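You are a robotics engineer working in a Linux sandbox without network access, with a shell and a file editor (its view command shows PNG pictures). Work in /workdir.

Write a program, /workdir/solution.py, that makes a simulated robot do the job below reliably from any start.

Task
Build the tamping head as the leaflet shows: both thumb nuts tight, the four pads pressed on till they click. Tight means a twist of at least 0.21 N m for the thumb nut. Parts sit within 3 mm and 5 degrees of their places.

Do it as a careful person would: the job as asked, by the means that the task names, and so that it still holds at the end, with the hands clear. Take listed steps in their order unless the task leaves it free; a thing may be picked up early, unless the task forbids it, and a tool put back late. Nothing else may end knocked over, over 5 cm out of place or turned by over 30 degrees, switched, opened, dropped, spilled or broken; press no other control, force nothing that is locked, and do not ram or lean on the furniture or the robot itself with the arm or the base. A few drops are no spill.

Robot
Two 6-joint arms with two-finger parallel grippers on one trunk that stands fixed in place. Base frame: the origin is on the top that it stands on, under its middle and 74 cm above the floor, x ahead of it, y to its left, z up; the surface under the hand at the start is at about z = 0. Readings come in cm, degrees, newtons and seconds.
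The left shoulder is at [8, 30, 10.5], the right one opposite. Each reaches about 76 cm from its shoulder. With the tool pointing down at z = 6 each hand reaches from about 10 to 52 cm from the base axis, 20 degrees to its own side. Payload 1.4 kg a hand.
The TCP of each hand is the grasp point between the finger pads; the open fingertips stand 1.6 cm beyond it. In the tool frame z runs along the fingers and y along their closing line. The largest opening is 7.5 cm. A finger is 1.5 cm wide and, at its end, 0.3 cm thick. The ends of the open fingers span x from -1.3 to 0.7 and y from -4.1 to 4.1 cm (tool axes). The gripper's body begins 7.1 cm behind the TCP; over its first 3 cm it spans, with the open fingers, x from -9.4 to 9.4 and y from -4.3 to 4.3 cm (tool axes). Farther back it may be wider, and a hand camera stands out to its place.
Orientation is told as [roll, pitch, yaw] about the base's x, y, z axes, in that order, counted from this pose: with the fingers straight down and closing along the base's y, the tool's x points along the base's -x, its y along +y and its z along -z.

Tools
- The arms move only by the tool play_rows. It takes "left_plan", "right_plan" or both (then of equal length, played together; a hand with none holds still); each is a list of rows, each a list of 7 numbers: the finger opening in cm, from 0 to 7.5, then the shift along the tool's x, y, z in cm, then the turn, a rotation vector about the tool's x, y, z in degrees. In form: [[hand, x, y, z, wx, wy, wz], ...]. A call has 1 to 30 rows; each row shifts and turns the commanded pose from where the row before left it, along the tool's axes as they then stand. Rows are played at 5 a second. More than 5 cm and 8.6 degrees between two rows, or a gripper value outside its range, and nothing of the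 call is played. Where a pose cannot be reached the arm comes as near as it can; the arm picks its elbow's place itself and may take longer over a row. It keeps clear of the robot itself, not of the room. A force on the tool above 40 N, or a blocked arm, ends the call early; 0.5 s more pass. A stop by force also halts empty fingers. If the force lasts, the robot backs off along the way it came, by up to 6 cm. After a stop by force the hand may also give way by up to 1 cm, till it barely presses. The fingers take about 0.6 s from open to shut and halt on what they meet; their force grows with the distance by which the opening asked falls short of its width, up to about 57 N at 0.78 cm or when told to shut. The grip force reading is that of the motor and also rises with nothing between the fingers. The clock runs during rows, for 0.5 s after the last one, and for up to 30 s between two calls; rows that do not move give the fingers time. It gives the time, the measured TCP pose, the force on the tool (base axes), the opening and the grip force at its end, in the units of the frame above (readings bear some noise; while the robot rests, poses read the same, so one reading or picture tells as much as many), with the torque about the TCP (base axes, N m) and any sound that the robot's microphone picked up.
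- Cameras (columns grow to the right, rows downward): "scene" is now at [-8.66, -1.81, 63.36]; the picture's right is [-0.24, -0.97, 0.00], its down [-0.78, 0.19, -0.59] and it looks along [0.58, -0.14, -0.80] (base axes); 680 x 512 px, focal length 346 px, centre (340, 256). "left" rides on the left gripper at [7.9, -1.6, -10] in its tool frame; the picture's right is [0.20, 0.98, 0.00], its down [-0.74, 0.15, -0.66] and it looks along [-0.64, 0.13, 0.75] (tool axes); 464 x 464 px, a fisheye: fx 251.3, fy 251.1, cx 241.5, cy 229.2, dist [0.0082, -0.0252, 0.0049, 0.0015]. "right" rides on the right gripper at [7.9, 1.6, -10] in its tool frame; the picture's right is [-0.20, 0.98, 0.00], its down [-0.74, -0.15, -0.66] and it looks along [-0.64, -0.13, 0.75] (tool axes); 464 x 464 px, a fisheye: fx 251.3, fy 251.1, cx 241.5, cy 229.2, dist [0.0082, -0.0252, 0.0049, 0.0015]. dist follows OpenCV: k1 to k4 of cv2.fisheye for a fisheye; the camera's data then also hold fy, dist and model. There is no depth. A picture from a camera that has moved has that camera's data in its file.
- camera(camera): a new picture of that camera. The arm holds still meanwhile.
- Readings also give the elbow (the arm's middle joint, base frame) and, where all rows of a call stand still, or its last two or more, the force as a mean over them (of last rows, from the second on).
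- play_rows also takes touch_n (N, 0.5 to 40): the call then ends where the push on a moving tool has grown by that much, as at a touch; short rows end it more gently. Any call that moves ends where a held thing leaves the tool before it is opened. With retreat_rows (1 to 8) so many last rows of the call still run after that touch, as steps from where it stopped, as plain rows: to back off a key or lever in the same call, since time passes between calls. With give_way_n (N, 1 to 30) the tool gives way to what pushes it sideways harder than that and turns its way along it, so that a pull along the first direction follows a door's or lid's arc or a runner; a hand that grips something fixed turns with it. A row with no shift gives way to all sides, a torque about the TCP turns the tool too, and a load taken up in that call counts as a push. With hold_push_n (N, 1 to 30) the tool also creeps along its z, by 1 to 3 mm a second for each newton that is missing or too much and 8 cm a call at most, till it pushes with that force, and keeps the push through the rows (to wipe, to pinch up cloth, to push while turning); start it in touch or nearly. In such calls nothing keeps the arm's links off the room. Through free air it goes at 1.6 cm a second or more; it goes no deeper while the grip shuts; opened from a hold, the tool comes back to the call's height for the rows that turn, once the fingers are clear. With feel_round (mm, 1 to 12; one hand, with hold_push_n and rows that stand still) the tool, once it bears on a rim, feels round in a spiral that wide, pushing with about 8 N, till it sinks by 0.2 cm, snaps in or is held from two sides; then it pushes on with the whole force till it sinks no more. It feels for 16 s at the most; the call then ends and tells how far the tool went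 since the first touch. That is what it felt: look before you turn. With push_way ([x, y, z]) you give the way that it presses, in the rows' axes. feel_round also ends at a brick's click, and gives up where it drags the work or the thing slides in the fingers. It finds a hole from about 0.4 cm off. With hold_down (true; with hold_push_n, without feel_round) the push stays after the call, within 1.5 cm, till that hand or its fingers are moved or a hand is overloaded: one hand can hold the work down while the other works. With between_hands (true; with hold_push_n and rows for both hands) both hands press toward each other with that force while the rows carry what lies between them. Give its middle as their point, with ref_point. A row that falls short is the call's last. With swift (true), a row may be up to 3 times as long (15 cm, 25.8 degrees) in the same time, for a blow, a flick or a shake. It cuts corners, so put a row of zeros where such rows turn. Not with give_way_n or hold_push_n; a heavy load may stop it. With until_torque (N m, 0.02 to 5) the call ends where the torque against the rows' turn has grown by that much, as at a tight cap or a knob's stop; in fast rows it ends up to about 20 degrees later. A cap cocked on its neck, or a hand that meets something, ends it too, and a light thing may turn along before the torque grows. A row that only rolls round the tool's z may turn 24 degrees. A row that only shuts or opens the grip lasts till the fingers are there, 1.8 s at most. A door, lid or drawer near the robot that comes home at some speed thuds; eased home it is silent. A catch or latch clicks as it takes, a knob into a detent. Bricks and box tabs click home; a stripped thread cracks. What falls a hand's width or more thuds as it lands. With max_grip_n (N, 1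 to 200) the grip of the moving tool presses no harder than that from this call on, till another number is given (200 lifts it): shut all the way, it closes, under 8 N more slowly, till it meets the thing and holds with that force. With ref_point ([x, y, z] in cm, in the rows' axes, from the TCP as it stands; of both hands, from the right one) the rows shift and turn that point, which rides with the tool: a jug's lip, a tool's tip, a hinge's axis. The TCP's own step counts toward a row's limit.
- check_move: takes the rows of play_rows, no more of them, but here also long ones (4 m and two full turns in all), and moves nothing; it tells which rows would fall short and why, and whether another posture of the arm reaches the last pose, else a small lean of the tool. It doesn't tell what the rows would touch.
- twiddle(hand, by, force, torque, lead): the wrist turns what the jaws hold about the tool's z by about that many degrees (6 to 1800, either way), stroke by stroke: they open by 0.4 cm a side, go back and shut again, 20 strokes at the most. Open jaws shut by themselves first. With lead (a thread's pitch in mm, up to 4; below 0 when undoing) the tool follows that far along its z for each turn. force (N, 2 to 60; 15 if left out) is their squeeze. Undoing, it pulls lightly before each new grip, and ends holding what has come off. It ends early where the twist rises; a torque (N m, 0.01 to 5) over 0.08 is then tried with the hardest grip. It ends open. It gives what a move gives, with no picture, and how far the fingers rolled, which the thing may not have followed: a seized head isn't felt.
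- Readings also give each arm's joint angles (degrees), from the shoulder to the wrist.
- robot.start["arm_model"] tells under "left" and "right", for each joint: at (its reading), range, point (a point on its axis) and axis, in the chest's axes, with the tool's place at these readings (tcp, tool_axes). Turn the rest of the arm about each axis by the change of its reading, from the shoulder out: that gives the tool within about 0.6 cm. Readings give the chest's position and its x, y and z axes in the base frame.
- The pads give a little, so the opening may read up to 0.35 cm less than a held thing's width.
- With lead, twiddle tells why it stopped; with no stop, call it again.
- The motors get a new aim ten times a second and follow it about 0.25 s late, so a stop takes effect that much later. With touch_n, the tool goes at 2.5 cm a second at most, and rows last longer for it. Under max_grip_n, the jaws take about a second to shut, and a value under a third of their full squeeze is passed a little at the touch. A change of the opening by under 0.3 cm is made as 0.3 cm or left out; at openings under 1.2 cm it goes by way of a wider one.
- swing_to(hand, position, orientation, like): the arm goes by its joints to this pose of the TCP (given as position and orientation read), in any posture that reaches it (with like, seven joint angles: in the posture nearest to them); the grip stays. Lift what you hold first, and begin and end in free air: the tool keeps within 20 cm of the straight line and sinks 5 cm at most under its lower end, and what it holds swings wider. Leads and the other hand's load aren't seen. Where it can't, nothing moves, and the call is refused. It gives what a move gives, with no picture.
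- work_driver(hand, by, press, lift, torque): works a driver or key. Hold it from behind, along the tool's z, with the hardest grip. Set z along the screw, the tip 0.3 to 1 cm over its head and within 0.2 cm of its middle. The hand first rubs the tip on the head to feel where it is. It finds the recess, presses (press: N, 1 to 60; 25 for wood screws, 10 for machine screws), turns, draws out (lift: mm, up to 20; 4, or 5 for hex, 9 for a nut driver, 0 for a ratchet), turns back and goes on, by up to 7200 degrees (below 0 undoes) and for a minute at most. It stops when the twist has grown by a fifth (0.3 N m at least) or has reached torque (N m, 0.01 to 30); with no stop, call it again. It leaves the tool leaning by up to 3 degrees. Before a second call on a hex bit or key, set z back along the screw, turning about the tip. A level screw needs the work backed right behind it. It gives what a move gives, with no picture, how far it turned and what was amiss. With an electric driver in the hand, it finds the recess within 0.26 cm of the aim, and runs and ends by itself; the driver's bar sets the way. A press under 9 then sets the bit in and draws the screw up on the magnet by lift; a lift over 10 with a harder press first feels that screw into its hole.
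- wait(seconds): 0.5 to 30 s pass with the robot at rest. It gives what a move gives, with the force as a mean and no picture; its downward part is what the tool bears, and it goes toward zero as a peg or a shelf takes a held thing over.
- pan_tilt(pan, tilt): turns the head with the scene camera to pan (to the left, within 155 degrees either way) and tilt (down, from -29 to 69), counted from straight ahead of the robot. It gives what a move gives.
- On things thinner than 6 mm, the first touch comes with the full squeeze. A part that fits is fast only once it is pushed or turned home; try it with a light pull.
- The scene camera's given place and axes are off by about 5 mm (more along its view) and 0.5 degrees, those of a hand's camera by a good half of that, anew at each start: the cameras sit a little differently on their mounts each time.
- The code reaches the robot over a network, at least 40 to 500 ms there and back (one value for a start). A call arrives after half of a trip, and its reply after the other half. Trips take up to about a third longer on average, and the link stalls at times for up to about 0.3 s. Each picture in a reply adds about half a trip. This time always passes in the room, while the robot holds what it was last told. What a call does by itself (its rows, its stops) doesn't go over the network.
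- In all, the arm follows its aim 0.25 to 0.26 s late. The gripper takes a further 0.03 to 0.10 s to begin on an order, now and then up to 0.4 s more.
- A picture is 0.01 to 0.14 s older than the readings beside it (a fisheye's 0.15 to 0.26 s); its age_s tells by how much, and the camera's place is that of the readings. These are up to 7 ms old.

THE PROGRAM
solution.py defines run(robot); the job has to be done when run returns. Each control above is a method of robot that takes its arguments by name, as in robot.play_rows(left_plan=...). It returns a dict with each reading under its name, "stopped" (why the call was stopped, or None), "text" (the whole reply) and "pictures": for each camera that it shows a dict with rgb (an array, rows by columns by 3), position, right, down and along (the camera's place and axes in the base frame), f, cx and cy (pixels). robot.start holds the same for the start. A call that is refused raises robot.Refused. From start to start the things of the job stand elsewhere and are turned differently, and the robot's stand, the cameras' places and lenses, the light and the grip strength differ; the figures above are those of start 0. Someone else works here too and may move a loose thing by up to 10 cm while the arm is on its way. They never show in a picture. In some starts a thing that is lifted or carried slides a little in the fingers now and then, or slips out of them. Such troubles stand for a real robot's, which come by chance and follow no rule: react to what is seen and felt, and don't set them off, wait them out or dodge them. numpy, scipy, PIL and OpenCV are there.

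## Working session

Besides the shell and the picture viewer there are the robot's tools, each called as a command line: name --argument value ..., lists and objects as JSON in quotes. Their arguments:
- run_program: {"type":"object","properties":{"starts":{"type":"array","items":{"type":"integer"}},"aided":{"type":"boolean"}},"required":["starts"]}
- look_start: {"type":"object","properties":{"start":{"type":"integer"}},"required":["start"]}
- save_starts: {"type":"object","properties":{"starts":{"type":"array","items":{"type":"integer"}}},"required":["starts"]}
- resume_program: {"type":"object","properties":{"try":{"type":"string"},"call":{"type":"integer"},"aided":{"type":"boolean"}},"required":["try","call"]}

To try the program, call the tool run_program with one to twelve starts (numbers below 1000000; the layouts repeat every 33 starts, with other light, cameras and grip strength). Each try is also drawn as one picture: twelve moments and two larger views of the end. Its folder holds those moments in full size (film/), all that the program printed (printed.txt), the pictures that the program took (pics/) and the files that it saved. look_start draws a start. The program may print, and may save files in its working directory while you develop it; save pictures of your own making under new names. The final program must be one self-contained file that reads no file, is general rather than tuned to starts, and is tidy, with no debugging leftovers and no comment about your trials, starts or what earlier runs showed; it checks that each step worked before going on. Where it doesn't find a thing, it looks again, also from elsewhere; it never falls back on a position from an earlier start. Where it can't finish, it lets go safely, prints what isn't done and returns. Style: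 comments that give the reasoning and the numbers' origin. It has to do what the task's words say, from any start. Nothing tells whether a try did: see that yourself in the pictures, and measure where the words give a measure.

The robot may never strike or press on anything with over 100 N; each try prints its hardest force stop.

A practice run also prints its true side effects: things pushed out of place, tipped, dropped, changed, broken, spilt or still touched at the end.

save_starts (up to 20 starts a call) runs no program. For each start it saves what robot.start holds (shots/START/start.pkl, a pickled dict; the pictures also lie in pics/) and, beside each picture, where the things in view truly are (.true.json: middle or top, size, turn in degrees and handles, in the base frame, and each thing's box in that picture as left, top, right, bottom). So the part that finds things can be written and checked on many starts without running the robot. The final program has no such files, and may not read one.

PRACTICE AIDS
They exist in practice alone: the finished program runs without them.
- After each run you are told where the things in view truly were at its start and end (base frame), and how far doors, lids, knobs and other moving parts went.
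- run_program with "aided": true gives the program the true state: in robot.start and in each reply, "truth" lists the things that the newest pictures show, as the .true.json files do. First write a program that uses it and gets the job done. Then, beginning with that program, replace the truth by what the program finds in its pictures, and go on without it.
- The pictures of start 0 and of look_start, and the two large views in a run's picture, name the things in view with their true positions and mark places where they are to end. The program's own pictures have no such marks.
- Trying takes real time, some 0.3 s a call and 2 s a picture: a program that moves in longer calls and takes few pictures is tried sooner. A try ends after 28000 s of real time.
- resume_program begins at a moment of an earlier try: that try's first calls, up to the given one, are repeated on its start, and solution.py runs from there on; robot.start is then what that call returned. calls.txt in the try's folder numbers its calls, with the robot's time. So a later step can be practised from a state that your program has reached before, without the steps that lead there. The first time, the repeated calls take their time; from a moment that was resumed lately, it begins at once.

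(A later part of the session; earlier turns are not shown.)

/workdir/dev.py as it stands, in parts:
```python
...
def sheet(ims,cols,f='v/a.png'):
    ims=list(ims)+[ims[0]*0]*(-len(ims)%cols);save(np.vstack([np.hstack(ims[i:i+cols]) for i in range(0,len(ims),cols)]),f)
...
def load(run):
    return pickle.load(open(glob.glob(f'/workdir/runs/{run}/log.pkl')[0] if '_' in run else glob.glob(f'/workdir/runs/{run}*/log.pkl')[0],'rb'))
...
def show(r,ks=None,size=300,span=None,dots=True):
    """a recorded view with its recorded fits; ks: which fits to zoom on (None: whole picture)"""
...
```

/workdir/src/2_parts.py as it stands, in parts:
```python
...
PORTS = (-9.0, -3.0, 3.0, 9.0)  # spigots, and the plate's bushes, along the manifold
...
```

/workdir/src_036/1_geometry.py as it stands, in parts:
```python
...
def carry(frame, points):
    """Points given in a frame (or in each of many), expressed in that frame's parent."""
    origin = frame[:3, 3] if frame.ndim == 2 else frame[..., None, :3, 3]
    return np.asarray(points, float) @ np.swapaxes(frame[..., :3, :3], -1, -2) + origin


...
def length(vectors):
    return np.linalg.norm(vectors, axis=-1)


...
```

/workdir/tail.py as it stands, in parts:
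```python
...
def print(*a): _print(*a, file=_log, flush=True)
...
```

```bash
cd /workdir && awk '/MARK pad2/{f=1} /trouble1132/{f=0} f' runs/038_start14/log.txt | cut -c1-150 | grep -v "^  held\|^  work" | head -90; awk '/MARK trouble1430/{f=1} f' runs/038_start14/log.txt | cut -c1-150 | head -60
```

```text
MARK pad2 call 929
plan pad 0.5 right [35.73 -9.52] 10 -9.0
  picked [-0.08  0.1  -0.08 -0.21 -0.33  0.17] 3.38 939
  dip [0. 0.] [0.03 0.07] z -0.59 press 0.64 [-0.33  0.38  0.33] 946
  press 6 [ 0.05  0.2   0.25 -0.3   0.28  0.48] [1.5, 2.6, 9.8]
  press 12 [ 0.11  0.11  0.02 -0.28  0.43  0.46] [-0.5, -0.3, 13.0]
  press 18 [ 0.08  0.16 -0.07 -0.43  0.44  0.39] [0.1, 0.4, 21.6]
  press 24 [ 0.01  0.12 -0.24 -0.6   0.56  0.59] [-1.2, -1.1, 26.7]
  press 28 [-0.04  0.11 -0.66 -1.01  1.    0.57] [-0.7, -0.4, 28.4]
  press 32 [-0.05  0.12 -0.77 -1.01  1.01  0.56] [-0.9, -1.3, 33.7]
  dip [-0.06 -0.15] [-0.19 -0.06] z -0.66 press 0.35 [ 1.28 -0.19  0.39] 959
  press 6 [ 0.1   0.08  0.24  1.56 -0.3   0.42] [-0.5, 0.1, 7.4]
  press 12 [ 0.23  0.25 -0.08  2.2  -0.27  0.64] [-0.6, -0.5, 13.2]
  press 18 [ 0.19  0.24 -0.18  2.34 -0.27  0.55] [0.0, 0.3, 20.7]
  press 24 [ 0.3   0.41 -0.53  2.91 -0.16  0.77] [-0.6, 0.0, 25.5]
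  press 28 [ 0.29  0.36 -0.8   3.18 -0.07  0.78] [0.8, 1.8, 30.0]
  press 32 [ 0.37  0.35 -0.86  3.11 -0.14  0.93] [0.2, 1.2, 35.6]
  dip [0.06 0.15] [-0.29  0.1 ] z -0.62 press 0.32 [1.44 0.31 0.46] 973
  press 6 [0.06 0.07 0.32 1.67 0.03 0.41] [0.4, 0.5, 8.1]
  press 12 [0.1  0.22 0.   2.24 0.14 0.55] [0.4, 0.8, 14.2]
  press 18 [ 0.14  0.31 -0.22  2.45  0.2   0.59] [1.2, 1.5, 20.9]
  press 24 [ 0.24  0.37 -0.5   2.74  0.19  0.81] [-0.3, 1.0, 27.2]
  press 28 [ 0.27  0.4  -0.73  3.08  0.34  0.79] [1.1, -0.6, 29.3]
  press 32 [ 0.24  0.35 -0.82  3.15  0.26  0.79] [0.6, -0.3, 35.2]
  dip [-0.18  0.06] [-0.19  0.01] z -0.54 press 0.50 [0.56 0.79 0.53] 987
  press 6 [0.16 0.14 0.37 0.86 0.67 0.67] [-0.9, -1.3, 7.2]
  press 12 [0.26 0.28 0.06 1.48 0.56 0.77] [0.6, 0.0, 14.0]
  press 18 [ 0.23  0.37 -0.17  1.7   0.62  0.76] [0.6, 1.4, 20.9]
  press 24 [ 0.14  0.42 -0.46  2.05  0.67  0.66] [0.3, 0.6, 25.8]
  press 28 [ 0.34  0.47 -0.68  2.33  0.66  0.88] [-0.2, -0.3, 29.2]
  press 32 [ 0.36  0.46 -0.76  2.3   0.62  0.86] [0.1, 0.5, 35.1]
TROUBLE a pad does not go home 994 ~~~~~~~~~^^^^^^^^^^^^^
MARK trouble994 call 994
Trying again, as a pad does not go home.
  down [-0.15  0.04  0.57 -0.01  0.33  0.13] 0.03498022130459577
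  down [-0.15  0.05  0.54 -0.08  0.26  0.13] 0.4334862720125474
plan pad 0.9 left [  5.45 -13.47] 20 3.0
  picked [-0.03  0.    0.06  0.08 -0.06 -0.38] 3.38 1017
  dip [0. 0.] [ 0.06 -0.05] z -0.31 press 1.61 [ 0.59 -1.52 -0.12] 1029
  dip [-0.06 -0.15] [-0.   -0.32] z -0.32 press 1.64 [ 0.68 -1.56 -0.48] 1035
  dip [0.06 0.15] [0.32 0.16] z -1.04 press -0.36 [-0.08 -1.45  0.01] 1039
  press 6 [ 0.01 -0.05 -0.13 -0.17 -1.58 -0.04] [-0.1, -0.8, 8.7]
  press 12 [ 0.03  0.04 -0.42 -0.04 -1.97 -0.17] [0.8, 0.2, 14.6]
  press 18 [ 0.02  0.2  -0.52  0.02 -2.16 -0.29] [-1.6, 1.2, 20.4]
  press 24 [ 0.17  0.18 -0.97  0.18 -2.84 -0.17] [-0.9, 1.8, 25.3]
  press 28 [ 0.16  0.12 -1.14  0.29 -3.09 -0.11] [-1.2, 2.0, 30.7]
  press 32 [ 0.17  0.2  -1.22  0.29 -3.1  -0.16] [-2.3, 2.4, 34.4]
  dip [-0.18  0.06] [-0.1 -0.1] z -0.32 press 1.94 [ 0.35 -0.79 -0.45] 1055
  dip [ 0.18 -0.06] [ 0.23 -0.07] z -1.04 press 0.42 [-0.46 -1.73 -0.58] 1062
  press 6 [-0.   -0.04 -0.17 -0.72 -2.02 -0.75] [-0.4, 1.3, 6.5]
  press 12 [ 0.03 -0.02 -0.43 -0.65 -2.36 -0.78] [1.7, 0.2, 14.9]
  press 18 [ 0.06 -0.08 -0.54 -0.59 -2.5  -0.64] [0.0, 1.8, 20.5]
  press 24 [ 0.17  0.03 -0.94 -0.37 -3.   -0.77] [0.2, 1.1, 26.5]
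  press 28 [ 0.2   0.04 -1.18 -0.2  -3.22 -0.68] [-0.5, 2.0, 29.7]
  press 32 [ 0.17  0.07 -1.23 -0.2  -3.22 -0.68] [-0.9, 2.0, 34.8]
  dip [ 0.09 -0.24] [ 0.07 -0.3 ] z -0.36 press 1.73 [ 0.81 -0.81 -0.16] 1078
  dip [-0.09  0.24] [-0.03  0.27] z -0.37 press 1.90 [-0.26 -0.91  0.02] 1084
  dip [-0.24 -0.12] [-0.13 -0.13] z -0.34 press 1.74 [-0.1  -1.28 -0.6 ] 1095
  dip [0.24 0.12] [0.22 0.07] z -0.50 press 0.43 [ 0.23 -1.23  0.16] 1098
  press 6 [-0.16  0.01 -0.17  0.19 -2.   -0.11] [0.5, 0.7, 5.2]
  press 12 [-0.13  0.04 -0.43  0.4  -2.38 -0.15] [2.6, -0.1, 15.6]
  press 18 [-0.11  0.05 -0.56  0.43 -2.57 -0.08] [-0.7, 1.5, 20.1]
  press 24 [ 0.02  0.12 -0.93  0.72 -3.21 -0.03] [0.2, 2.5, 24.6]
  press 28 [ 0.03  0.12 -1.18  0.8  -3.55 -0.03] [0.4, 0.6, 30.6]
  press 32 [ 0.04  0.1  -1.25  0.8  -3.55  0.14] [-3.8, 3.4, 32.3]
  dip [-0.12 -0.3 ] [-0.04 -0.33] z -0.39 press 1.93 [ 0.09 -1.03 -0.61] 1116
  dip [0.12 0.3 ] [0.4  0.14] z -1.20 press 0.28 [ 0.68 -2.27  0.44] 1125
  press 6 [-0.07  0.17 -0.27  0.64 -2.29  0.21] [0.0, -0.1, 8.4]
  press 12 [-0.06  0.25 -0.53  0.93 -2.71  0.23] [1.2, -0.4, 14.5]
  press 18 [-0.08  0.31 -0.62  0.93 -2.72  0.09] [-1.4, 2.6, 19.5]
  press 24 [ 0.05  0.39 -0.84  1.06 -3.2   0.08] [0.7, 0.3, 27.5]
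  press 28 [ 0.04  0.43 -1.24  1.29 -3.71  0.18] [0.1, 0.6, 29.2]
  press 32 [ 0.03  0.42 -1.32  1.29 -3.71  0.32] [-0.9, 2.3, 33.7]
TROUBLE a pad does not go home 1132 ~~~~~~~~~^^^^^^^^^^^^^
MARK trouble1430 call 1430
Trying again, as a pad does not go home.
  held [ 0.08 -0.01 -0.04 -0.25 -1.38 -0.01] 0.54 21
  down [-0.06  0.    0.51  0.04 -0.    0.18] 0.10222708679354242
  down [-0.05  0.01  0.46 -0.02 -0.19 -0.  ] 0.5314979949946512
plan pad 1.9 left [48.06 38.02] 10 -9.0
  picked [ 0.04  0.09  0.15  0.03  0.62 -0.41] 3.35 1457
  held [-0.   -0.03 -0.06 -0.09 -0.02  0.01] 0.52 15
  held [ 0.03  0.06  0.06 -0.24 -0.04 -0.05] 0.57 20
  work [-0.02  0.01  0.01  0.06 -0.02 -0.06] 0.80 230
  held [-0.    0.02  0.03 -0.12 -0.04 -0.  ] 0.54 21
  work [0.   0.02 0.02 0.08 0.04 0.07] 0.78 207
  dip [0. 0.] [-0.05 -0.1 ] z -0.93 press 0.32 [0.65 1.56 0.  ] 1467
  press 6 [-0.06 -0.04 -0.02  0.73  1.68 -0.08] [-0.1, -0.2, 7.9]
  press 12 [-0.08 -0.   -0.13  0.91  1.82 -0.02] [-1.2, 1.5, 13.5]
  #1470 heard snap
  press 18 [-0.06  0.03 -0.28  0.99  1.93 -0.01] [-0.2, 0.0, 20.8]
  inspect True [ 0.01  0.03 -0.06 -0.06  0.2   0.  ] 0.91 51
MARK pad1 call 1474
plan pad 1.9 left [21.98 11.95] 10 3.0
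  picked [-0.06 -0.04 -0.03  0.11 -0.22  0.13] 3.4 1483
  held [-0.   -0.   -0.08 -0.    0.02  0.  ] 0.53 16
  held [ 0.08  0.02  0.05  0.14 -0.13 -0.06] 0.74 31
  work [ 0.    0.08 -0.02  0.09 -0.03 -0.1 ] 0.75 166
  held [ 0.01  0.    0.01 -0.02  0.   -0.01] 0.67 24
  work [ 0.02  0.04 -0.02  0.11 -0.06  0.06] 0.72 151
  dip [0. 0.] [ 0.   -0.02] z -0.79 press 0.11 [ 0.11 -1.3   0.06] 1491
  press 6 [-0.05  0.02 -0.03  0.06 -1.47 -0.06] [0.7, -0.8, 7.3]
  press 12 [-0.05 -0.07 -0.14 -0.01 -1.54  0.09] [-1.6, -0.7, 14.8]
  #1494 heard snap
  press 18 [-0.07 -0.02 -0.3  -0.08 -1.62 -0.01] [-4.1, 2.5, 19.3]
  inspect True [ 0.01  0.01  0.    0.45 -0.42 -0.  ] 0.93 52
MARK pad0 call 1498
The tamping head is built.
MARK end call 1499
```

```bash
cd /workdir && cat dev.py && cat src/2_parts.py
```

```text
import glob,pickle,json,time
for _f in sorted(glob.glob('/workdir/src/[0-9]*.py')): exec(compile(open(_f).read(),_f,'exec'))
from PIL import Image
np.set_printoptions(precision=2,suppress=True,linewidth=170)
def save(a,f): Image.fromarray(np.clip(a,0,255).astype(np.uint8)).save(f)
def crop(v,items,size=300,span=None,dots=True):
    """items: list of (frame,outline); zoomed crop with the samples drawn"""
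    D=[(v.visible(f,o),*v.drawn(f,v.visible(f,o))) for f,o in items];P=np.vstack([d[1] for d in D])
    if not len(P): return np.zeros((size,size,3),np.uint8)
    c=(P.min(0)+P.max(0))/2;span=span or (P.max(0)-P.min(0)).max()*1.25+8;k=size/span
    A=np.array([[k,0,size/2-k*c[0]],[0,k,size/2-k*c[1]]]);im=np.clip(cv2.warpAffine(v.image,A,(size,size),flags=cv2.INTER_CUBIC),0,255).astype(np.uint8)
    for e,p,n in D:
        if not len(e) or not dots: continue
        f,st=v.edges_near(p,n,e[:,9:],2);ok=(st>1)&(abs(((f-p)*n).sum(1))<1)
        for q,o in zip(p,ok): cv2.circle(im,tuple(np.int32((q@A[:,:2].T+A[:,2])*16)),16,(0,255,0) if o else (255,0,0),-1,cv2.LINE_AA,4)
    return im
def sheet(ims,cols,f='v/a.png'):
    ims=list(ims)+[ims[0]*0]*(-len(ims)%cols);save(np.vstack([np.hstack(ims[i:i+cols]) for i in range(0,len(ims),cols)]),f)
KN={'cylinder barrel':BARREL,'piston rod':ROD,'tamping pad':PAD,'thumb nut':NUT,'guide plate':PLATE,'air manifold':MANIFOLD}

def truth(s):
    T={}
    for c in('scene','left','right'):
        for t in json.load(open(f'/workdir/shots/{s}/pics/000_{c}.true.json'))['things']:
            if t['name'] in KN: T[tuple(t['centre'])]=Thing(KN[t['name']],pose((0,0,t['yaw']),(*t['centre'][:2],0)))
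    return list(T.values())
def load(run):
    return pickle.load(open(glob.glob(f'/workdir/runs/{run}/log.pkl')[0] if '_' in run else glob.glob(f'/workdir/runs/{run}*/log.pkl')[0],'rb'))
def asview(r,k=-1):
    v=View(r['pic']);f=r['fits'][k] if r['fits'] else None
    v.frame=f['camera'] if f else r['tool']@r['mount']
    if f: v.blockers=[Solid(*b) for b in f['blockers']]
    return v
def show(r,ks=None,size=300,span=None,dots=True):
    """a recorded view with its recorded fits; ks: which fits to zoom on (None: whole picture)"""
    im=View(r['pic']).image;F=r['fits'] if ks is None else [r['fits'][k] for k in ks]
    P=np.vstack([f['px'] for f in F]+[np.zeros((0,2))])
    if ks is None or not len(P): c=np.array([232,232.]);span=464
    else: c=(P.min(0)+P.max(0))/2;span=span or (P.max(0)-P.min(0)).max()*1.3+10
    k=size/span;A=np.array([[k,0,size/2-k*c[0]],[0,k,size/2-k*c[1]]]);im=np.clip(cv2.warpAffine(im,A,(size,size),flags=cv2.INTER_CUBIC),0,255).astype(np.uint8)
    for f in F if dots else []:
        for q,o in zip(f['px'],f['ok']): cv2.circle(im,tuple(np.int32((q@A[:,:2].T+A[:,2])*16)),14,(0,255,0) if o else (255,0,0),-1,cv2.LINE_AA,4)
    cv2.putText(im,str(r['n']),(2,12),0,.4,(255,255,0));return im
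def lags(L,start=None):
    """per play_rows call: side, n, commands (all rows), reading before, reading after, reply"""
    start=start or list(L['marks'].values())[0]['start'];out=[];K={h:Linkage(start,h) for h in('left','right')};C={};Q={}
    rd=lambda r,h:pose(Rotation.from_euler('xyz',r[h+'_orientation'],degrees=True).as_matrix()@DOWN,r[h+'_position'])
    for n,k,kw,r in L['calls']:
        if k=='swing_to': h=kw['hand'];C[h]=pose(Rotation.from_euler('xyz',kw['orientation'],degrees=True).as_matrix()@DOWN,kw['position']);Q[h]=K[h].solve(rd(r,h))
        if k=='play_rows':
            h='left' if 'left_plan' in kw else 'right';cs=[]
            if h not in C: continue
            for row in kw[h+'_plan']: C[h]=C[h]@to_pose(np.array(row[1:]));cs.append(C[h])
            q=K[h].solve(rd(r,h));out.append(dict(h=h,n=n,c=K[h].solve(np.array(cs)),q0=Q[h],q=q,r=r,K=K[h]));Q[h]=q
            if 'now the measured' in r['text']: C[h]=rd(r,h)
    return out
def plot(x,y,c=None,ylim=None,title='',size=(230,260),xlim=None):
    W,H=size;im=np.full((H,W,3),255,np.uint8);x=np.asarray(x,float);y=np.asarray(y,float);xl=xlim or (x.min(),x.max()+1e-6);yl=ylim or (y.min(),y.max()+1e-6)
    fx=lambda a:int(8+(a-xl[0])/(xl[1]-xl[0])*(W-16));fy=lambda a:int(H-14-(a-yl[0])/(yl[1]-yl[0])*(H-28))
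    for g in np.arange(np.ceil(yl[0]*2),yl[1]*2+.01)/2 if yl[1]-yl[0]<6 else np.linspace(*yl,5): cv2.line(im,(0,fy(g)),(W,fy(g)),(150,)*3 if g==0 else (225,)*3)
    for i in range(len(x)): cv2.circle(im,(fx(x[i]),fy(y[i])),2,c[i] if c else (0,0,0),-1)
    cv2.putText(im,f'{title} y{yl[0]:.1f}..{yl[1]:.1f}',(2,11),0,.38,(0,0,0));cv2.putText(im,f'x {xl[0]:.2f}..{xl[1]:.2f}',(2,H-3),0,.38,(0,0,0));im[:,-1]=0;return im
def lagrows(L,start,m=None):
    """(side,n,joint,direction,lag,load) for joints that ended a call moving"""
    K={h:Linkage(start,h) for h in('left','right')};out=[]
    rd=lambda r,h:pose(Rotation.from_euler('xyz',r[h+'_orientation'],degrees=True).as_matrix()@DOWN,r[h+'_position'])
    C={h:K[h].place(a['command']) for h,a in zip(('left','right'),m['arms'])} if m else {};Q={h:a['reading'] for h,a in zip(('left','right'),m['arms'])} if m else {}
    for n,k,kw,r in L['calls']:
        if k=='swing_to': h=kw['hand'];C[h]=pose(Rotation.from_euler('xyz',kw['orientation'],degrees=True).as_matrix()@DOWN,kw['position']);Q[h]=K[h].solve(rd(r,h))
        if k!='play_rows': continue
        h='left' if 'left_plan' in kw else 'right'
        if h not in C: continue
        cs=[C[h]]
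        for row in kw[h+'_plan']: C[h]=C[h]@to_pose(np.array(row[1:]));cs.append(C[h])
        cs=K[h].solve(np.array(cs));q=K[h].solve(rd(r,h))
        if 'now the measured' in r['text']: C[h]=rd(r,h)
        elif 'out of reach' not in r['text']:
            for j in range(6):
                d=np.diff(cs[:,j]);d=d[:-4] if j==1 and len(d)>4 else d;d=d[abs(d)>.02]
                if len(d) and abs(q[j]-Q[h][j])>.5 and (np.sign(d[-3:])==np.sign(q[j]-Q[h][j])).all(): out.append((h=='right',n,j,np.sign(d[-1]),cs[-1,j]-q[j],K[h].loads(q)[j],abs(d[-1]),len(cs)-1))
        Q[h]=q
    return np.array(out,float)
def trace(L,st,m,h,lo,hi):
    K=Linkage(st,h);a=m['arms'][h=='right'] if m else None;C=K.place(a['command']) if m else None;Q=a['reading'] if m else None
    rd=lambda r:pose(Rotation.from_euler('xyz',r[h+'_orientation'],degrees=True).as_matrix()@DOWN,r[h+'_position'])
    for n,k,kw,r in L['calls']:
        if k=='swing_to' and kw['hand']==h: C=pose(Rotation.from_euler('xyz',kw['orientation'],degrees=True).as_matrix()@DOWN,kw['position']);Q=K.solve(rd(r))
        if k!='play_rows' or h+'_plan' not in kw: continue
        c0=K.solve(C)
        for row in kw[h+'_plan']: C=C@to_pose(np.array(row[1:]))
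        q=K.solve(rd(r));c=K.solve(C)
        if lo<=n<=hi: print(n,len(kw[h+'_plan']),'dc',c-c0,'dq',q-Q,'lag',c-q)
        Q=q
        if 'now the measured' in r['text']: C=rd(r)
S=lambda s:pickle.load(open(f'/workdir/shots/{s}/start.pkl','rb'))
class Fake: pass
def offline(folder,name):
    """the job as it was at a mark, without a robot"""
    m=load(folder)['marks'][name];r=Fake();r.start=m['start'];job=Job(r);K={k.name:k for k in CUES};T=lambda t:t and Thing(K[t[0]],*t[1:])
    job.loose,job.fitted,job.furniture=[T(t) for t in m['loose']],[T(t) for t in m['fitted']],[T(t) for t in m['furniture'] if isinstance(t,tuple)]
    for a,d in zip(job.arms,m['arms']): a.state[:]=d.pop('state');d['held']=T(d['held']);a.__dict__.update(d);a.linkage=a.stated.moved(a.footing(a.errors))
    return job

# ---------------------------------------------------------------------------- the parts

# Sizes as measured on the parts.
PORTS = (-9.0, -3.0, 3.0, 9.0)  # spigots, and the plate's bushes, along the manifold
STUDS = (-13.8, 13.8)
DECK = 2.4  # the manifold's top face
SPIGOT_TOP = 3.05
STUD_TOP = 9.9
BARREL_TOP = DECK + 5.0
ROD_TOP = SPIGOT_TOP + 7.6
PLATE_TOP = BARREL_TOP + 1.2

# Colour weights on the balanced picture. Each is high on the inside of an edge, and scaled so
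# that a clear edge drops by 2 or more.
LIGHT = np.array([1, 0, 0]) / 25  # metal and white; the mat has little red
STEEL = np.array([0, 0, 1]) / 22  # the same, where it borders on orange
DARK = np.array([0, -1, 0]) / 15
BLUE = np.array([-0.6, -0.4, 1]) / 11
BRASS = np.array([0.6, 0.4, -1]) / 14
ORANGE = np.array([1, -0.6, -0.4]) / 14

# An outline is a table of edge samples: point, tangent, outward direction, colour weight.


def straight(start, end, outward, colour, spacing=0.3):
    start, end = np.array(start, float), np.array(end, float)
    count = max(2, int(length(end - start) / spacing))
    points = start + np.outer((np.arange(count) + 0.5) / count, end - start)
    rest = np.r_[(end - start) / length(end - start), outward, colour]
    return np.c_[points, np.tile(rest, (count, 1))]


def ring(radius, z, colour, x=0.0, count=32):
    out = circle(count)
    return np.c_[out * radius + (x, 0, z), np.cross(Z, out), out, np.tile(colour, (count, 1))]


def near(edges, eye):
    return edges[((eye - edges[:, :3]) * edges[:, 6:9]).sum(1) > 0]


def far(edges, eye):
    return edges[((eye - edges[:, :3]) * edges[:, 6:9]).sum(1) <= 0]


def flanks(radius, low, high, colour, eye, x=0.0, spacing=0.25):
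    """The two sides of an upright cylinder as the eye sees them."""
    towards = (eye - (x, 0, 0)) * (1, 1, 0)
    share = min(radius / max(length(towards), 1e-6), 1.0)
    towards /= max(length(towards), 1e-6)
    sides = [towards * share + sign * np.sqrt(1 - share ** 2) * np.cross(Z, towards) for sign in (1, -1)]
    return np.vstack([straight(out * radius + (x, 0, low), out * radius + (x, 0, high), out, colour, spacing)
                      for out in sides])


def silhouette(radius, low, high, colour, eye):
    top = (far if eye[2] > high else near)(ring(radius, high, colour), eye)
    foot = (near if eye[2] > low else far)(ring(radius, low, colour), eye)
    return np.vstack([top, foot, flanks(radius, low, high, colour, eye)])


def rectangle(half_x, half_y, z, colour):
    return np.vstack(
        [straight((-half_x, s * half_y, z), (half_x, s * half_y, z), s * Y, colour, 0.4) for s in (1, -1)]
        + [straight((s * half_x, -half_y, z), (s * half_x, half_y, z), s * X, colour, 0.25) for s in (1, -1)])


def manifold_outline(eye):
    holes = [ring(0.2, SPIGOT_TOP, -LIGHT, x, 10) for x in PORTS]
    tips = [ring(0.39, STUD_TOP, LIGHT, x, 12) for x in STUDS]
    return np.vstack([rectangle(15.5, 2.83, DECK, LIGHT)] + holes + tips)


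def barrel_outline(eye):
    return silhouette(1.58, 0.0, 4.95, BLUE, eye)


def mouth_outline(eye):
    """Of a barrel on the manifold only the rim is true; the bright metal eats into its other edges."""
    return far(ring(1.6, 5.0, BLUE), eye)


def tip_outline(eye):
    """A piston rod's chamfered tip and the dark groove under it."""
    return np.vstack([near(ring(0.59, 7.45, LIGHT, count=20), eye), far(ring(0.48, 7.6, LIGHT, count=20), eye),
                      near(ring(0.59, 7.06, LIGHT, count=12), eye)])


def rod_outline(eye):
    piston = ring(1.21, 1.5, STEEL)
    shank = Solid(drum(0.6, 1.5, 7.6))  # it mirrors its surroundings and shows no edge of its own
    return np.vstack([piston[~shank.hides(eye, piston[:, :3], 0.05)], near(ring(1.26, 0.6, ORANGE), eye),
                      tip_outline(eye)])


def plate_outline(eye):
    top, foot = rectangle(15.5, 2.2, 1.2, DARK), rectangle(15.5, 2.2, 0.0, DARK)
    bushes = [ring(radius, 1.2, sign * LIGHT, x, 20) for x in PORTS for radius, sign in ((0.97, 1), (0.62, -1))]
    return np.vstack([far(top, eye), near(foot, eye)] + bushes)


def nut_outline(eye):
    return np.vstack([silhouette(1.48, 0.7, 1.7, BRASS, eye), ring(0.4, 1.7, -BRASS, count=16)])


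def pad_outline(eye):
    return np.vstack([silhouette(2.1, 1.18, 2.5, LIGHT, eye), near(ring(2.1, 2.5, LIGHT), eye)])


def holder_outline(eye):
    return np.vstack([far(rectangle(9.4, 2.2, 1.6, DARK), eye), near(rectangle(9.4, 2.2, 0.0, DARK), eye)])


def leaflet_outline(eye):
    """The front edge, and the sides as far up as the mat lies behind them."""
    return np.vstack([straight((-20, 0, 0), (20, 0, 0), -Y, LIGHT, 0.5)]
                     + [straight((s * 21, 0.7, 2), (s * 21, 5.5, 10), s * X, LIGHT, 0.5) for s in (1, -1)])


def column(radius, heights):
    return [(0, 0, z, radius) for z in heights]


class Kind:
    """bodies: its convex pieces. balls: a cover of it (x, y, z, radius) for when it is carried.
    width and grip: how wide it is between the fingers, and how high above its foot they pinch it.
    weight: in newtons. symmetry: after how many degrees of yaw it looks the same; 0 if it is round.
    give: by how much, at most, a grip reads short of its width."""

    def __init__(self, name, outline, bodies, balls=(), width=None, grip=None, weight=None, symmetry=0, give=0.5):
        self.name, self.outline, self.balls, self.symmetry = name, outline, np.array(balls), symmetry
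        self.width, self.grip, self.weight, self.give = width, grip, weight, give
        self.solids = [Solid(corners) for corners in bodies]
        self.top = np.vstack(bodies)[:, 2].max()

    def fills(self, gap):
        """Whether shut fingers that are this far apart have such a part between them."""
        return -self.give < gap - self.width < 0.25


MANIFOLD = Kind('manifold', manifold_outline,
                [box((-15.5, 15.5), (-2.8, 2.8), (0, DECK)), box((-9.7, 9.7), (-3.4, 3.4), (0, 1.7))]
                + [drum(0.4, DECK, STUD_TOP, x) for x in STUDS], symmetry=180)
BARREL = Kind('barrel', barrel_outline, [drum(1.6, 0, 5.0)], column(1.8, (1.3, 2.5, 3.7)), 3.2, 3.2, 0.4)
ROD = Kind('piston rod', rod_outline, [drum(1.25, 0, 1.5), drum(0.6, 1.5, 7.6)],
           column(1.3, [0.9]) + column(0.7, (2.5, 4, 5.5, 7)), 1.2, 6.1, 0.7)
PLATE = Kind('guide plate', plate_outline, [box((-15.5, 15.5), (-2.2, 2.2), (0, 1.2))],
             np.c_[box(np.linspace(-15, 15, 21), (-1.6, 1.6), [0.6]), np.full(42, 0.8)], 4.4, 1.1, 4.2, 180)
NUT = Kind('thumb nut', nut_outline, [drum(1.5, 0.65, 1.7), drum(0.8, 0, 0.65)], column(1.5, [1.2]), 3.0, 1.35, 0.6)
PAD = Kind('pad', pad_outline, [drum(2.1, 1.1, 2.5), drum(1.2, 0, 1.1)], column(2.1, [1.8]), 4.2, 1.7, 0.3, give=1.5)

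# Things to keep clear of, with a margin for how roughly they are found. The leaflet's frame lies in
# the middle of its front edge; it leans back along y by 30 degrees, and the wall stands 22 cm behind that edge.
HOLDER = Kind('piston holder', holder_outline, [box((-9.7, 9.7), (-2.5, 2.5), (0, 1.8))], symmetry=180)
CARTON = Kind('carton', None, [box((-9.5, 9.5), (-7.5, 7.5), (0, 9))], symmetry=180)
LEAFLET = Kind('leaflet', leaflet_outline,
               [np.vstack([box((-22, 22), (-1.2, 21), [0]), box((-22, 22), (14.2, 18), [27.5])]),
                box((-150, 150), (20, 60), (0, 150))], symmetry=360)


class Thing:
    def __init__(self, kind, frame, doubt=1.0):
        self.kind, self.frame, self.doubt = kind, frame, doubt  # doubt: how far off it may stand, one deviation

    @property
    def place(self):
        return self.frame[:3, 3]

    def solids(self, parent=np.eye(4)):
        return [solid.at(parent @ self.frame) for solid in self.kind.solids]


def joint_outline(things):
    """The outline of several things, without the edges that they hide from each other."""
    solids = [thing.solids() for thing in things]

    def outline(eye):
        tables = []
        for thing, own in zip(things, solids):
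            own_outline = mouth_outline if thing.kind is BARREL else thing.kind.outline
            edges = own_outline(carry(inv(thing.frame), eye))
            turn = thing.frame[:3, :3].T
            edges = np.c_[carry(thing.frame, edges[:, :3]), edges[:, 3:6] @ turn, edges[:, 6:9] @ turn, edges[:, 9:]]
            others = [solid for group in solids if group is not own for solid in group]
            tables.append(edges[~hidden(others, eye, edges[:, :3])])
        return np.vstack(tables)
    return outline
```

```bash
cd /workdir && for s in 14 5 3 1 17 22; do echo "== $s"; awk '/MARK tight/{f=1} f' runs/038_start$s/log.txt | grep -E "^plan|  dip|heard|TROUBLE" | sed -E 's/ +/ /g' | awk '/^plan/{printf "\n%s ::", $0; next} /heard/{printf " SNAP"; next} /TROUBLE/{printf " T:%s %s %s", $4,$5,$6; next} {match($0,/z [-0-9.]+ press [-0-9.]+/); z=substr($0,RSTART+2,RLENGTH-2); sub(/ press /,"/",z); printf " %s@%s", z, $NF}' ; echo; done | cut -c1-330
```

```text
== 14

plan pad 0.1 left [ 18. -10.5] 10 -3.0 :: -0.92/-0.05@893 SNAP
plan pad 0.3 left [ 27.67 -12.16] 20 9.0 :: -0.69/0.32@922 SNAP
plan pad 0.5 right [35.73 -9.52] 10 -9.0 :: -0.59/0.64@946 -0.66/0.35@959 -0.62/0.32@973 -0.54/0.50@987 T:does not go
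plan pad 0.9 left [ 5.45 -13.47] 20 3.0 :: -0.31/1.61@1029 -0.32/1.64@1035 -1.04/-0.36@1039 -0.32/1.94@1055 -1.04/0.42@1062 -0.36/1.73@1078 -0.37/1.90@1084 -0.34/1.74@1095 -0.50/0.43@1098 -0.39/1.93@1116 -1.20/0.28@1125 T:does not go
plan pad 0.5 left [47.82 37.97] 20 -9.0 :: 0.23/1.35@1167 -0.54/0.58@1170 0.12/1.41@1183 0.05/1.34@1187 -0.06/1.22@1195 -0.21/1.12@1198 0.10/1.47@1203 -0.57/0.37@1208 0.09/1.42@1222 -0.76/1.36@1227 0.13/1.24@1240 0.04/1.42@1243 0.03/1.37@1249 -0.64/0.43@1252 T:does not go
plan pad 1.4 right [17.88 3.9 ] 30 3.0 :: -0.78/0.26@1294 0.35/0.59@1315 -0.51/0.26@1325 T:hand cannot get
plan pad 1.3 right [22.04 11.99] 20 -9.0 :: -0.58/0.48@1364 0.02/1.36@1377 -0.63/0.34@1382 0.04/1.34@1397 -0.63/0.32@1406 0.08/1.47@1419 -0.59/0.32@1423 T:does not go
plan pad 1.9 left [48.06 38.02] 10 -9.0 :: -0.93/0.32@1467 SNAP
plan pad 1.9 left [21.98 11.95] 10 3.0 :: -0.79/0.11@1491 SNAP
== 5

plan pad 0.3 left [ 22.17 -14. ] 20 3.0 :: T:is out of
plan pad 0.3 left [22. 39.92] 20 9.0 :: -0.53/0.29@1010 -0.59/0.38@1023 -0.51/0.34@1036 -0.50/0.34@1049 T:does not go
plan pad 0.3 right [ 37.84 -28.02] 10 -3.0 :: -0.85/0.07@1088 SNAP
plan pad 0.2 right [ 45.81 -17.61] 10 -9.0 :: -0.86/-0.06@1116 SNAP
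plan pad 0.3 right [ 26.79 -25.64] 20 9.0 :: -0.80/-0.13@1144 SNAP
plan pad 2.4 left [21.98 39.89] 30 3.0 :: -0.51/0.44@1177 -0.50/1.35@1194 -0.52/0.33@1206 -0.51/1.49@1224 T:does not go
plan pad 0.6 right [18.02 -6.01] 20 3.0 :: -0.83/-0.04@1264 SNAP
== 3

plan pad 0.2 left [16.79 19.61] 10 3.0 :: -0.44/1.80@1137 -0.44/1.81@1143 -0.46/2.22@1148 -0.25/1.91@1164 -1.05/0.45@1170 -1.06/0.29@1188 -0.17/0.76@1203 -0.22/0.98@1208 -1.07/1.03@1214 T:does not go
plan pad 0.2 left [31.91 39.99] 10 -3.0 :: -0.60/0.28@1251 SNAP
plan pad 0.5 right [33.82 -7.67] 10 -9.0 :: -0.82/0.06@1279 SNAP
plan pad 0.9 left [ 24.39 -13.52] 20 9.0 :: -0.86/-0.13@1308 SNAP
plan pad 6.8 left [ 12.83 -22. ] 30 3.0 :: T:hand cannot get
plan pad 8.3 right [ 12.79 -22.51] -30 [ 20. -12. 0.] :: T:has been moved
plan pad 1.6 right [ 13.86 -16.73] 20 3.0 :: T:is out of
plan pad 2.0 right [19.92 12. ] 30 3.0 :: -0.70/0.27@1375 SNAP
== 1

plan pad 0.0 right [ 23.7 -52.83] 10 -3.0 :: -0.91/0.12@1480 SNAP
plan pad 0.1 right [ 38.02 -51.51] 10 3.0 ::
== 17

plan pad 0.0 right [ 25.12 -32.88] 10 3.0 :: -0.73/0.17@1108 SNAP
plan pad 0.3 right [ 53.38 -33.25] 20 -9.0 :: -0.82/-0.04@1135 SNAP
plan pad 0.4 right [ 59.17 -43.54] 20 -3.0 :: T:has been moved
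plan pad 1.3 right [ 61.67 -31.57] 30 -3.0 :: -0.16/0.77@1170 -0.15/0.95@1174 -0.18/1.13@1178 -0.14/0.69@1182 -0.18/1.05@1185 -0.18/0.61@1189 -0.06/1.05@1197 -0.10/0.89@1200 0.69/1.89@1203 0.70/1.65@1211 0.37/1.48@1217 -0.12/1.05@1221 0.73/1.93@1230 -0.11/0.95@1235 -0.13/0.91@1239 0.72/2.02@1244 0.70/2.00@1251 -0.11/0.90@1255 0.
plan pad 0.7 left [20.16 -3.8 ] 20 9.0 :: -0.58/0.09@1332 T:hand cannot get
plan pad 0.8 right [17.88 0.28] 10 9.0 :: -0.80/0.14@1374 SNAP
plan pad 4.0 right [ 67.99 -43.02] 40 -3.0 :: T:is not between
plan pad 7.4 right [ 67.89 -43.11] 50 [ 34. -40. 0.] ::
plan pad 1.4 right [ 34.59 -40.16] 20 -3.0 :: T:is not between
plan pad 2.6 right [ 34.71 -40.16] 10 -3.0 :: 0.16/1.53@1447 0.20/1.46@1450 0.17/1.58@1453 0.22/1.43@1457 -0.54/0.53@1461 -0.01/1.05@1476 -0.86/0.70@1482 -0.28/1.69@1498
== 22

plan pad 0.2 right [ 53.31 -24.64] 10 3.0 :: -0.79/0.05@1082 SNAP
plan pad 0.6 right [ 61.5 -28.69] 20 -9.0 :: -0.81/0.12@1123 SNAP
plan pad 2.8 right [ 67.64 -34.22] 40 9.0 :: -0.72/0.27@1154 SNAP
plan pad 6.8 right [ 75.32 -37.96] 55 [ 48. -36. 0.] :: T:is not between
plan pad 11.5 right [ 75.46 -37.97] 55 [ 48. -36. 0.] :: T:is not between
plan pad 16.8 right [ 75.25 -37.86] 55 [ 48. -36. 0.] :: T:is not between
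plan pad 21.6 right [ 75.4 -37.95] 55 [ 48. -36. 0.] :: T:is not between
plan pad 26.3 right [ 75.47 -37.92] 55 [ 48. -36. 0.] :: T:is not between
plan pad 31.3 right [ 75.57 -37.97] 55 [ 48. -36. 0.] :: T:is not between
plan pad 36.3 right [ 75.71 -37.97] 55 [ 48. -36. 0.] :: T:is not between
plan pad 41.6 right [ 75.4 -37.86] 55 [ 48. -36. 0.] :: T:is not between
```

```bash
cd /workdir && cat > t.py <<'EOF'
from dev import *
cases=[(14,893,'ok'),(14,922,'ok'),(14,946,'F'),(14,1029,'F'),(14,1167,'F'),(14,1294,'F'),(14,1364,'F'),(14,1467,'ok'),(14,1491,'ok'),(5,1010,'F'),(5,1088,'ok'),(5,1116,'ok'),(5,1144,'ok'),(5,1177,'F'),(5,1264,'ok'),(3,1137,'F'),(3,1251,'ok'),(3,1279,'ok'),(3,1308,'ok'),(3,1375,'ok'),(17,1108,'ok'),(17,1170,'F'),(17,1332,'F'),(17,1374,'ok'),(17,1447,'F'),(22,1082,'ok'),(22,1154,'ok')]
Ls={}; ims=[]
for s,n,o in cases:
    L=Ls.setdefault(s,None) or load('038_start%d'%s); Ls[s]=L
    r=[v for v in L['views'] if v['n']<n][-1]; T=L['truth'][r['n']]
    pads=[t for t in T if 'pad' in t['name'] and t['centre'][2]>11.3]; rods=[t for t in T if 'rod' in t['name']]
    if not pads: print(s,n,o,'no pad'); continue
    p=pads[0]; rod=min(rods,key=lambda t:length(np.array(t['centre'][:2])-p['centre'][:2]))
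    fp=[f for f in r['fits'] if f['name']=='pad_outline'][-1]; fm=[f for f in r['fits'] if f['name']=='outline'][-1]
    me=carry(fp['frame'],1.25*Z); rs=carry(fm['frame'],np.array([[x,0,6.85] for x in PORTS])); rr=rs[np.argmin(length((rs-me)[:,:2]))]
    tr=np.array(p['centre'])-rod['centre']
    print(s,n,o,r['side'],'true',tr,'tilt',p['tilt'],rod['tilt'],'mine',me-rr,'err',me-rr-tr,'tilt %.1f'%np.degrees(np.arccos(fp['frame'][2,2])),'share %.2f %d'%(fp['share'],fp['count']),'gap',r['gap'])
    ims.append(show(r,[r['fits'].index(fp)] if False else [[i for i,f in enumerate(r['fits']) if f is fp][0]],200,130))
sheet(ims,7)
EOF
python3 t.py
```

```text
14 893 ok left true [-0.1  0.1  5.9] tilt 1 0 mine [-0.14  0.1   5.74] err [-0.04 -0.   -0.16] tilt 0.8 share 0.78 32 gap 4.08
14 922 ok left true [-0.3  0.1  6. ] tilt 1 0 mine [-0.22  0.01  5.79] err [ 0.08 -0.09 -0.21] tilt 1.0 share 0.60 24 gap 4.1
14 946 F right true [-0.1  0.   5.7] tilt 7 0 mine [ 0.03 -0.    5.79] err [ 0.13 -0.    0.09] tilt 1.5 share 0.53 20 gap 4.1
14 1029 F left true [-0.2  0.1  5.8] tilt 1 0 mine [0.09 0.2  5.53] err [ 0.29  0.1  -0.27] tilt 6.1 share 0.51 19 gap 4.1
14 1167 F left true [0.2 0.4 5.9] tilt 13 0 mine [0.22 0.24 6.02] err [ 0.02 -0.16  0.12] tilt 1.3 share 0.51 21 gap 4.1
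14 1294 F right true [0.  0.3 6.3] tilt 3 0 mine [0.09 0.2  6.18] err [ 0.09 -0.1  -0.12] tilt 2.4 share 0.53 20 gap 4.08
14 1364 F right true [-0.2 -0.4  6.4] tilt 9 0 mine [-0.13 -0.45  6.48] err [ 0.07 -0.05  0.08] tilt 0.4 share 0.58 25 gap 4.08
14 1467 ok left true [0.  0.1 5.9] tilt 1 0 mine [-0.01  0.12  5.78] err [-0.01  0.02 -0.12] tilt 1.1 share 0.54 21 gap 4.08
14 1491 ok left true [-0.1  0.1  5.9] tilt 2 0 mine [-0.01 -0.01  5.86] err [ 0.09 -0.11 -0.04] tilt 1.2 share 0.67 24 gap 4.1
5 1010 F left true [0. 0. 6.] tilt 1 0 mine [-0.01  0.04  6.03] err [-0.01  0.04  0.03] tilt 10.5 share 0.59 24 gap 4.08
5 1088 ok right true [-0.5 -0.1  6.2] tilt 0 0 mine [-0.32 -0.18  6.02] err [ 0.18 -0.08 -0.18] tilt 1.7 share 0.81 29 gap 4.05
5 1116 ok right true [-0.1  0.1  5.9] tilt 2 0 mine [-0.09 -0.08  5.79] err [ 0.01 -0.18 -0.11] tilt 1.2 share 0.56 20 gap 4.05
5 1144 ok right true [-0.2  0.3  6.1] tilt 2 0 mine [-0.16  0.36  5.73] err [ 0.04  0.06 -0.37] tilt 6.6 share 0.47 17 gap 4.05
5 1177 F left true [-0.4  0.8  6.5] tilt 6 0 mine [-0.35  0.78  6.58] err [ 0.05 -0.02  0.08] tilt 6.2 share 0.36 13 gap 4.08
5 1264 ok right true [-0.2 -0.1  5.8] tilt 8 0 mine [-0.19 -0.19  5.7 ] err [ 0.01 -0.09 -0.1 ] tilt 2.9 share 0.56 20 gap 4.1
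3 1137 F left true [-0.5  0.2  6.4] tilt 5 0 mine [-0.05 -0.02  5.95] err [ 0.45 -0.22 -0.45] tilt 1.5 share 0.78 28 gap 4.08
3 1251 ok left true [-0.1  0.2  5.7] tilt 1 0 mine [-0.12  0.13  5.69] err [-0.02 -0.07 -0.01] tilt 1.3 share 0.83 30 gap 4.08
3 1279 ok right true [ 0.  -0.1  5.8] tilt 1 0 mine [-0.1  -0.16  5.75] err [-0.1  -0.06 -0.05] tilt 1.1 share 0.56 20 gap 4.08
3 1308 ok left true [-0.4 -0.1  5.9] tilt 13 0 mine [-0.5  -0.18  5.76] err [-0.1  -0.08 -0.14] tilt 8.8 share 0.72 28 gap 4.11
3 1375 ok right true [0.  0.  5.7] tilt 1 0 mine [0.34 0.43 6.01] err [0.34 0.43 0.31] tilt 10.6 share 0.49 17 gap 4.05
17 1108 ok right true [0.1 0.  6.2] tilt 2 0 mine [ 0.03 -0.05  6.09] err [-0.07 -0.05 -0.11] tilt 1.9 share 0.54 20 gap 4.1
17 1170 F right true [ 3.4 -4.8  5. ] tilt 6 0 mine [ 0.24 -0.15  5.55] err [-3.16  4.65  0.55] tilt 2.7 share 0.42 15 gap 4.06
17 1332 F left true [-0.2  0.4  6.6] tilt 6 0 mine [ 0.18 -0.09  6.08] err [ 0.38 -0.49 -0.52] tilt 1.6 share 0.39 15 gap 4.1
17 1374 ok right true [0. 0. 6.] tilt 2 0 mine [-0.02  0.01  5.96] err [-0.02  0.01 -0.04] tilt 1.5 share 0.69 25 gap 4.06
17 1447 F right true [-0.3 -0.1  5.9] tilt 9 0 mine [-0.2  -0.06  6.08] err [0.1  0.04 0.18] tilt 0.5 share 0.47 19 gap 4.08
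22 1082 ok right true [-0.2  0.   6. ] tilt 2 0 mine [-0.2   0.04  5.99] err [ 0.    0.04 -0.01] tilt 1.5 share 0.47 17 gap 4.07
22 1154 ok right true [ 0.  -0.1  6.2] tilt 3 0 mine [-0.11 -0.04  4.81] err [-0.11  0.06 -1.39] tilt 10.6 share 0.25 11 gap 4.11
```

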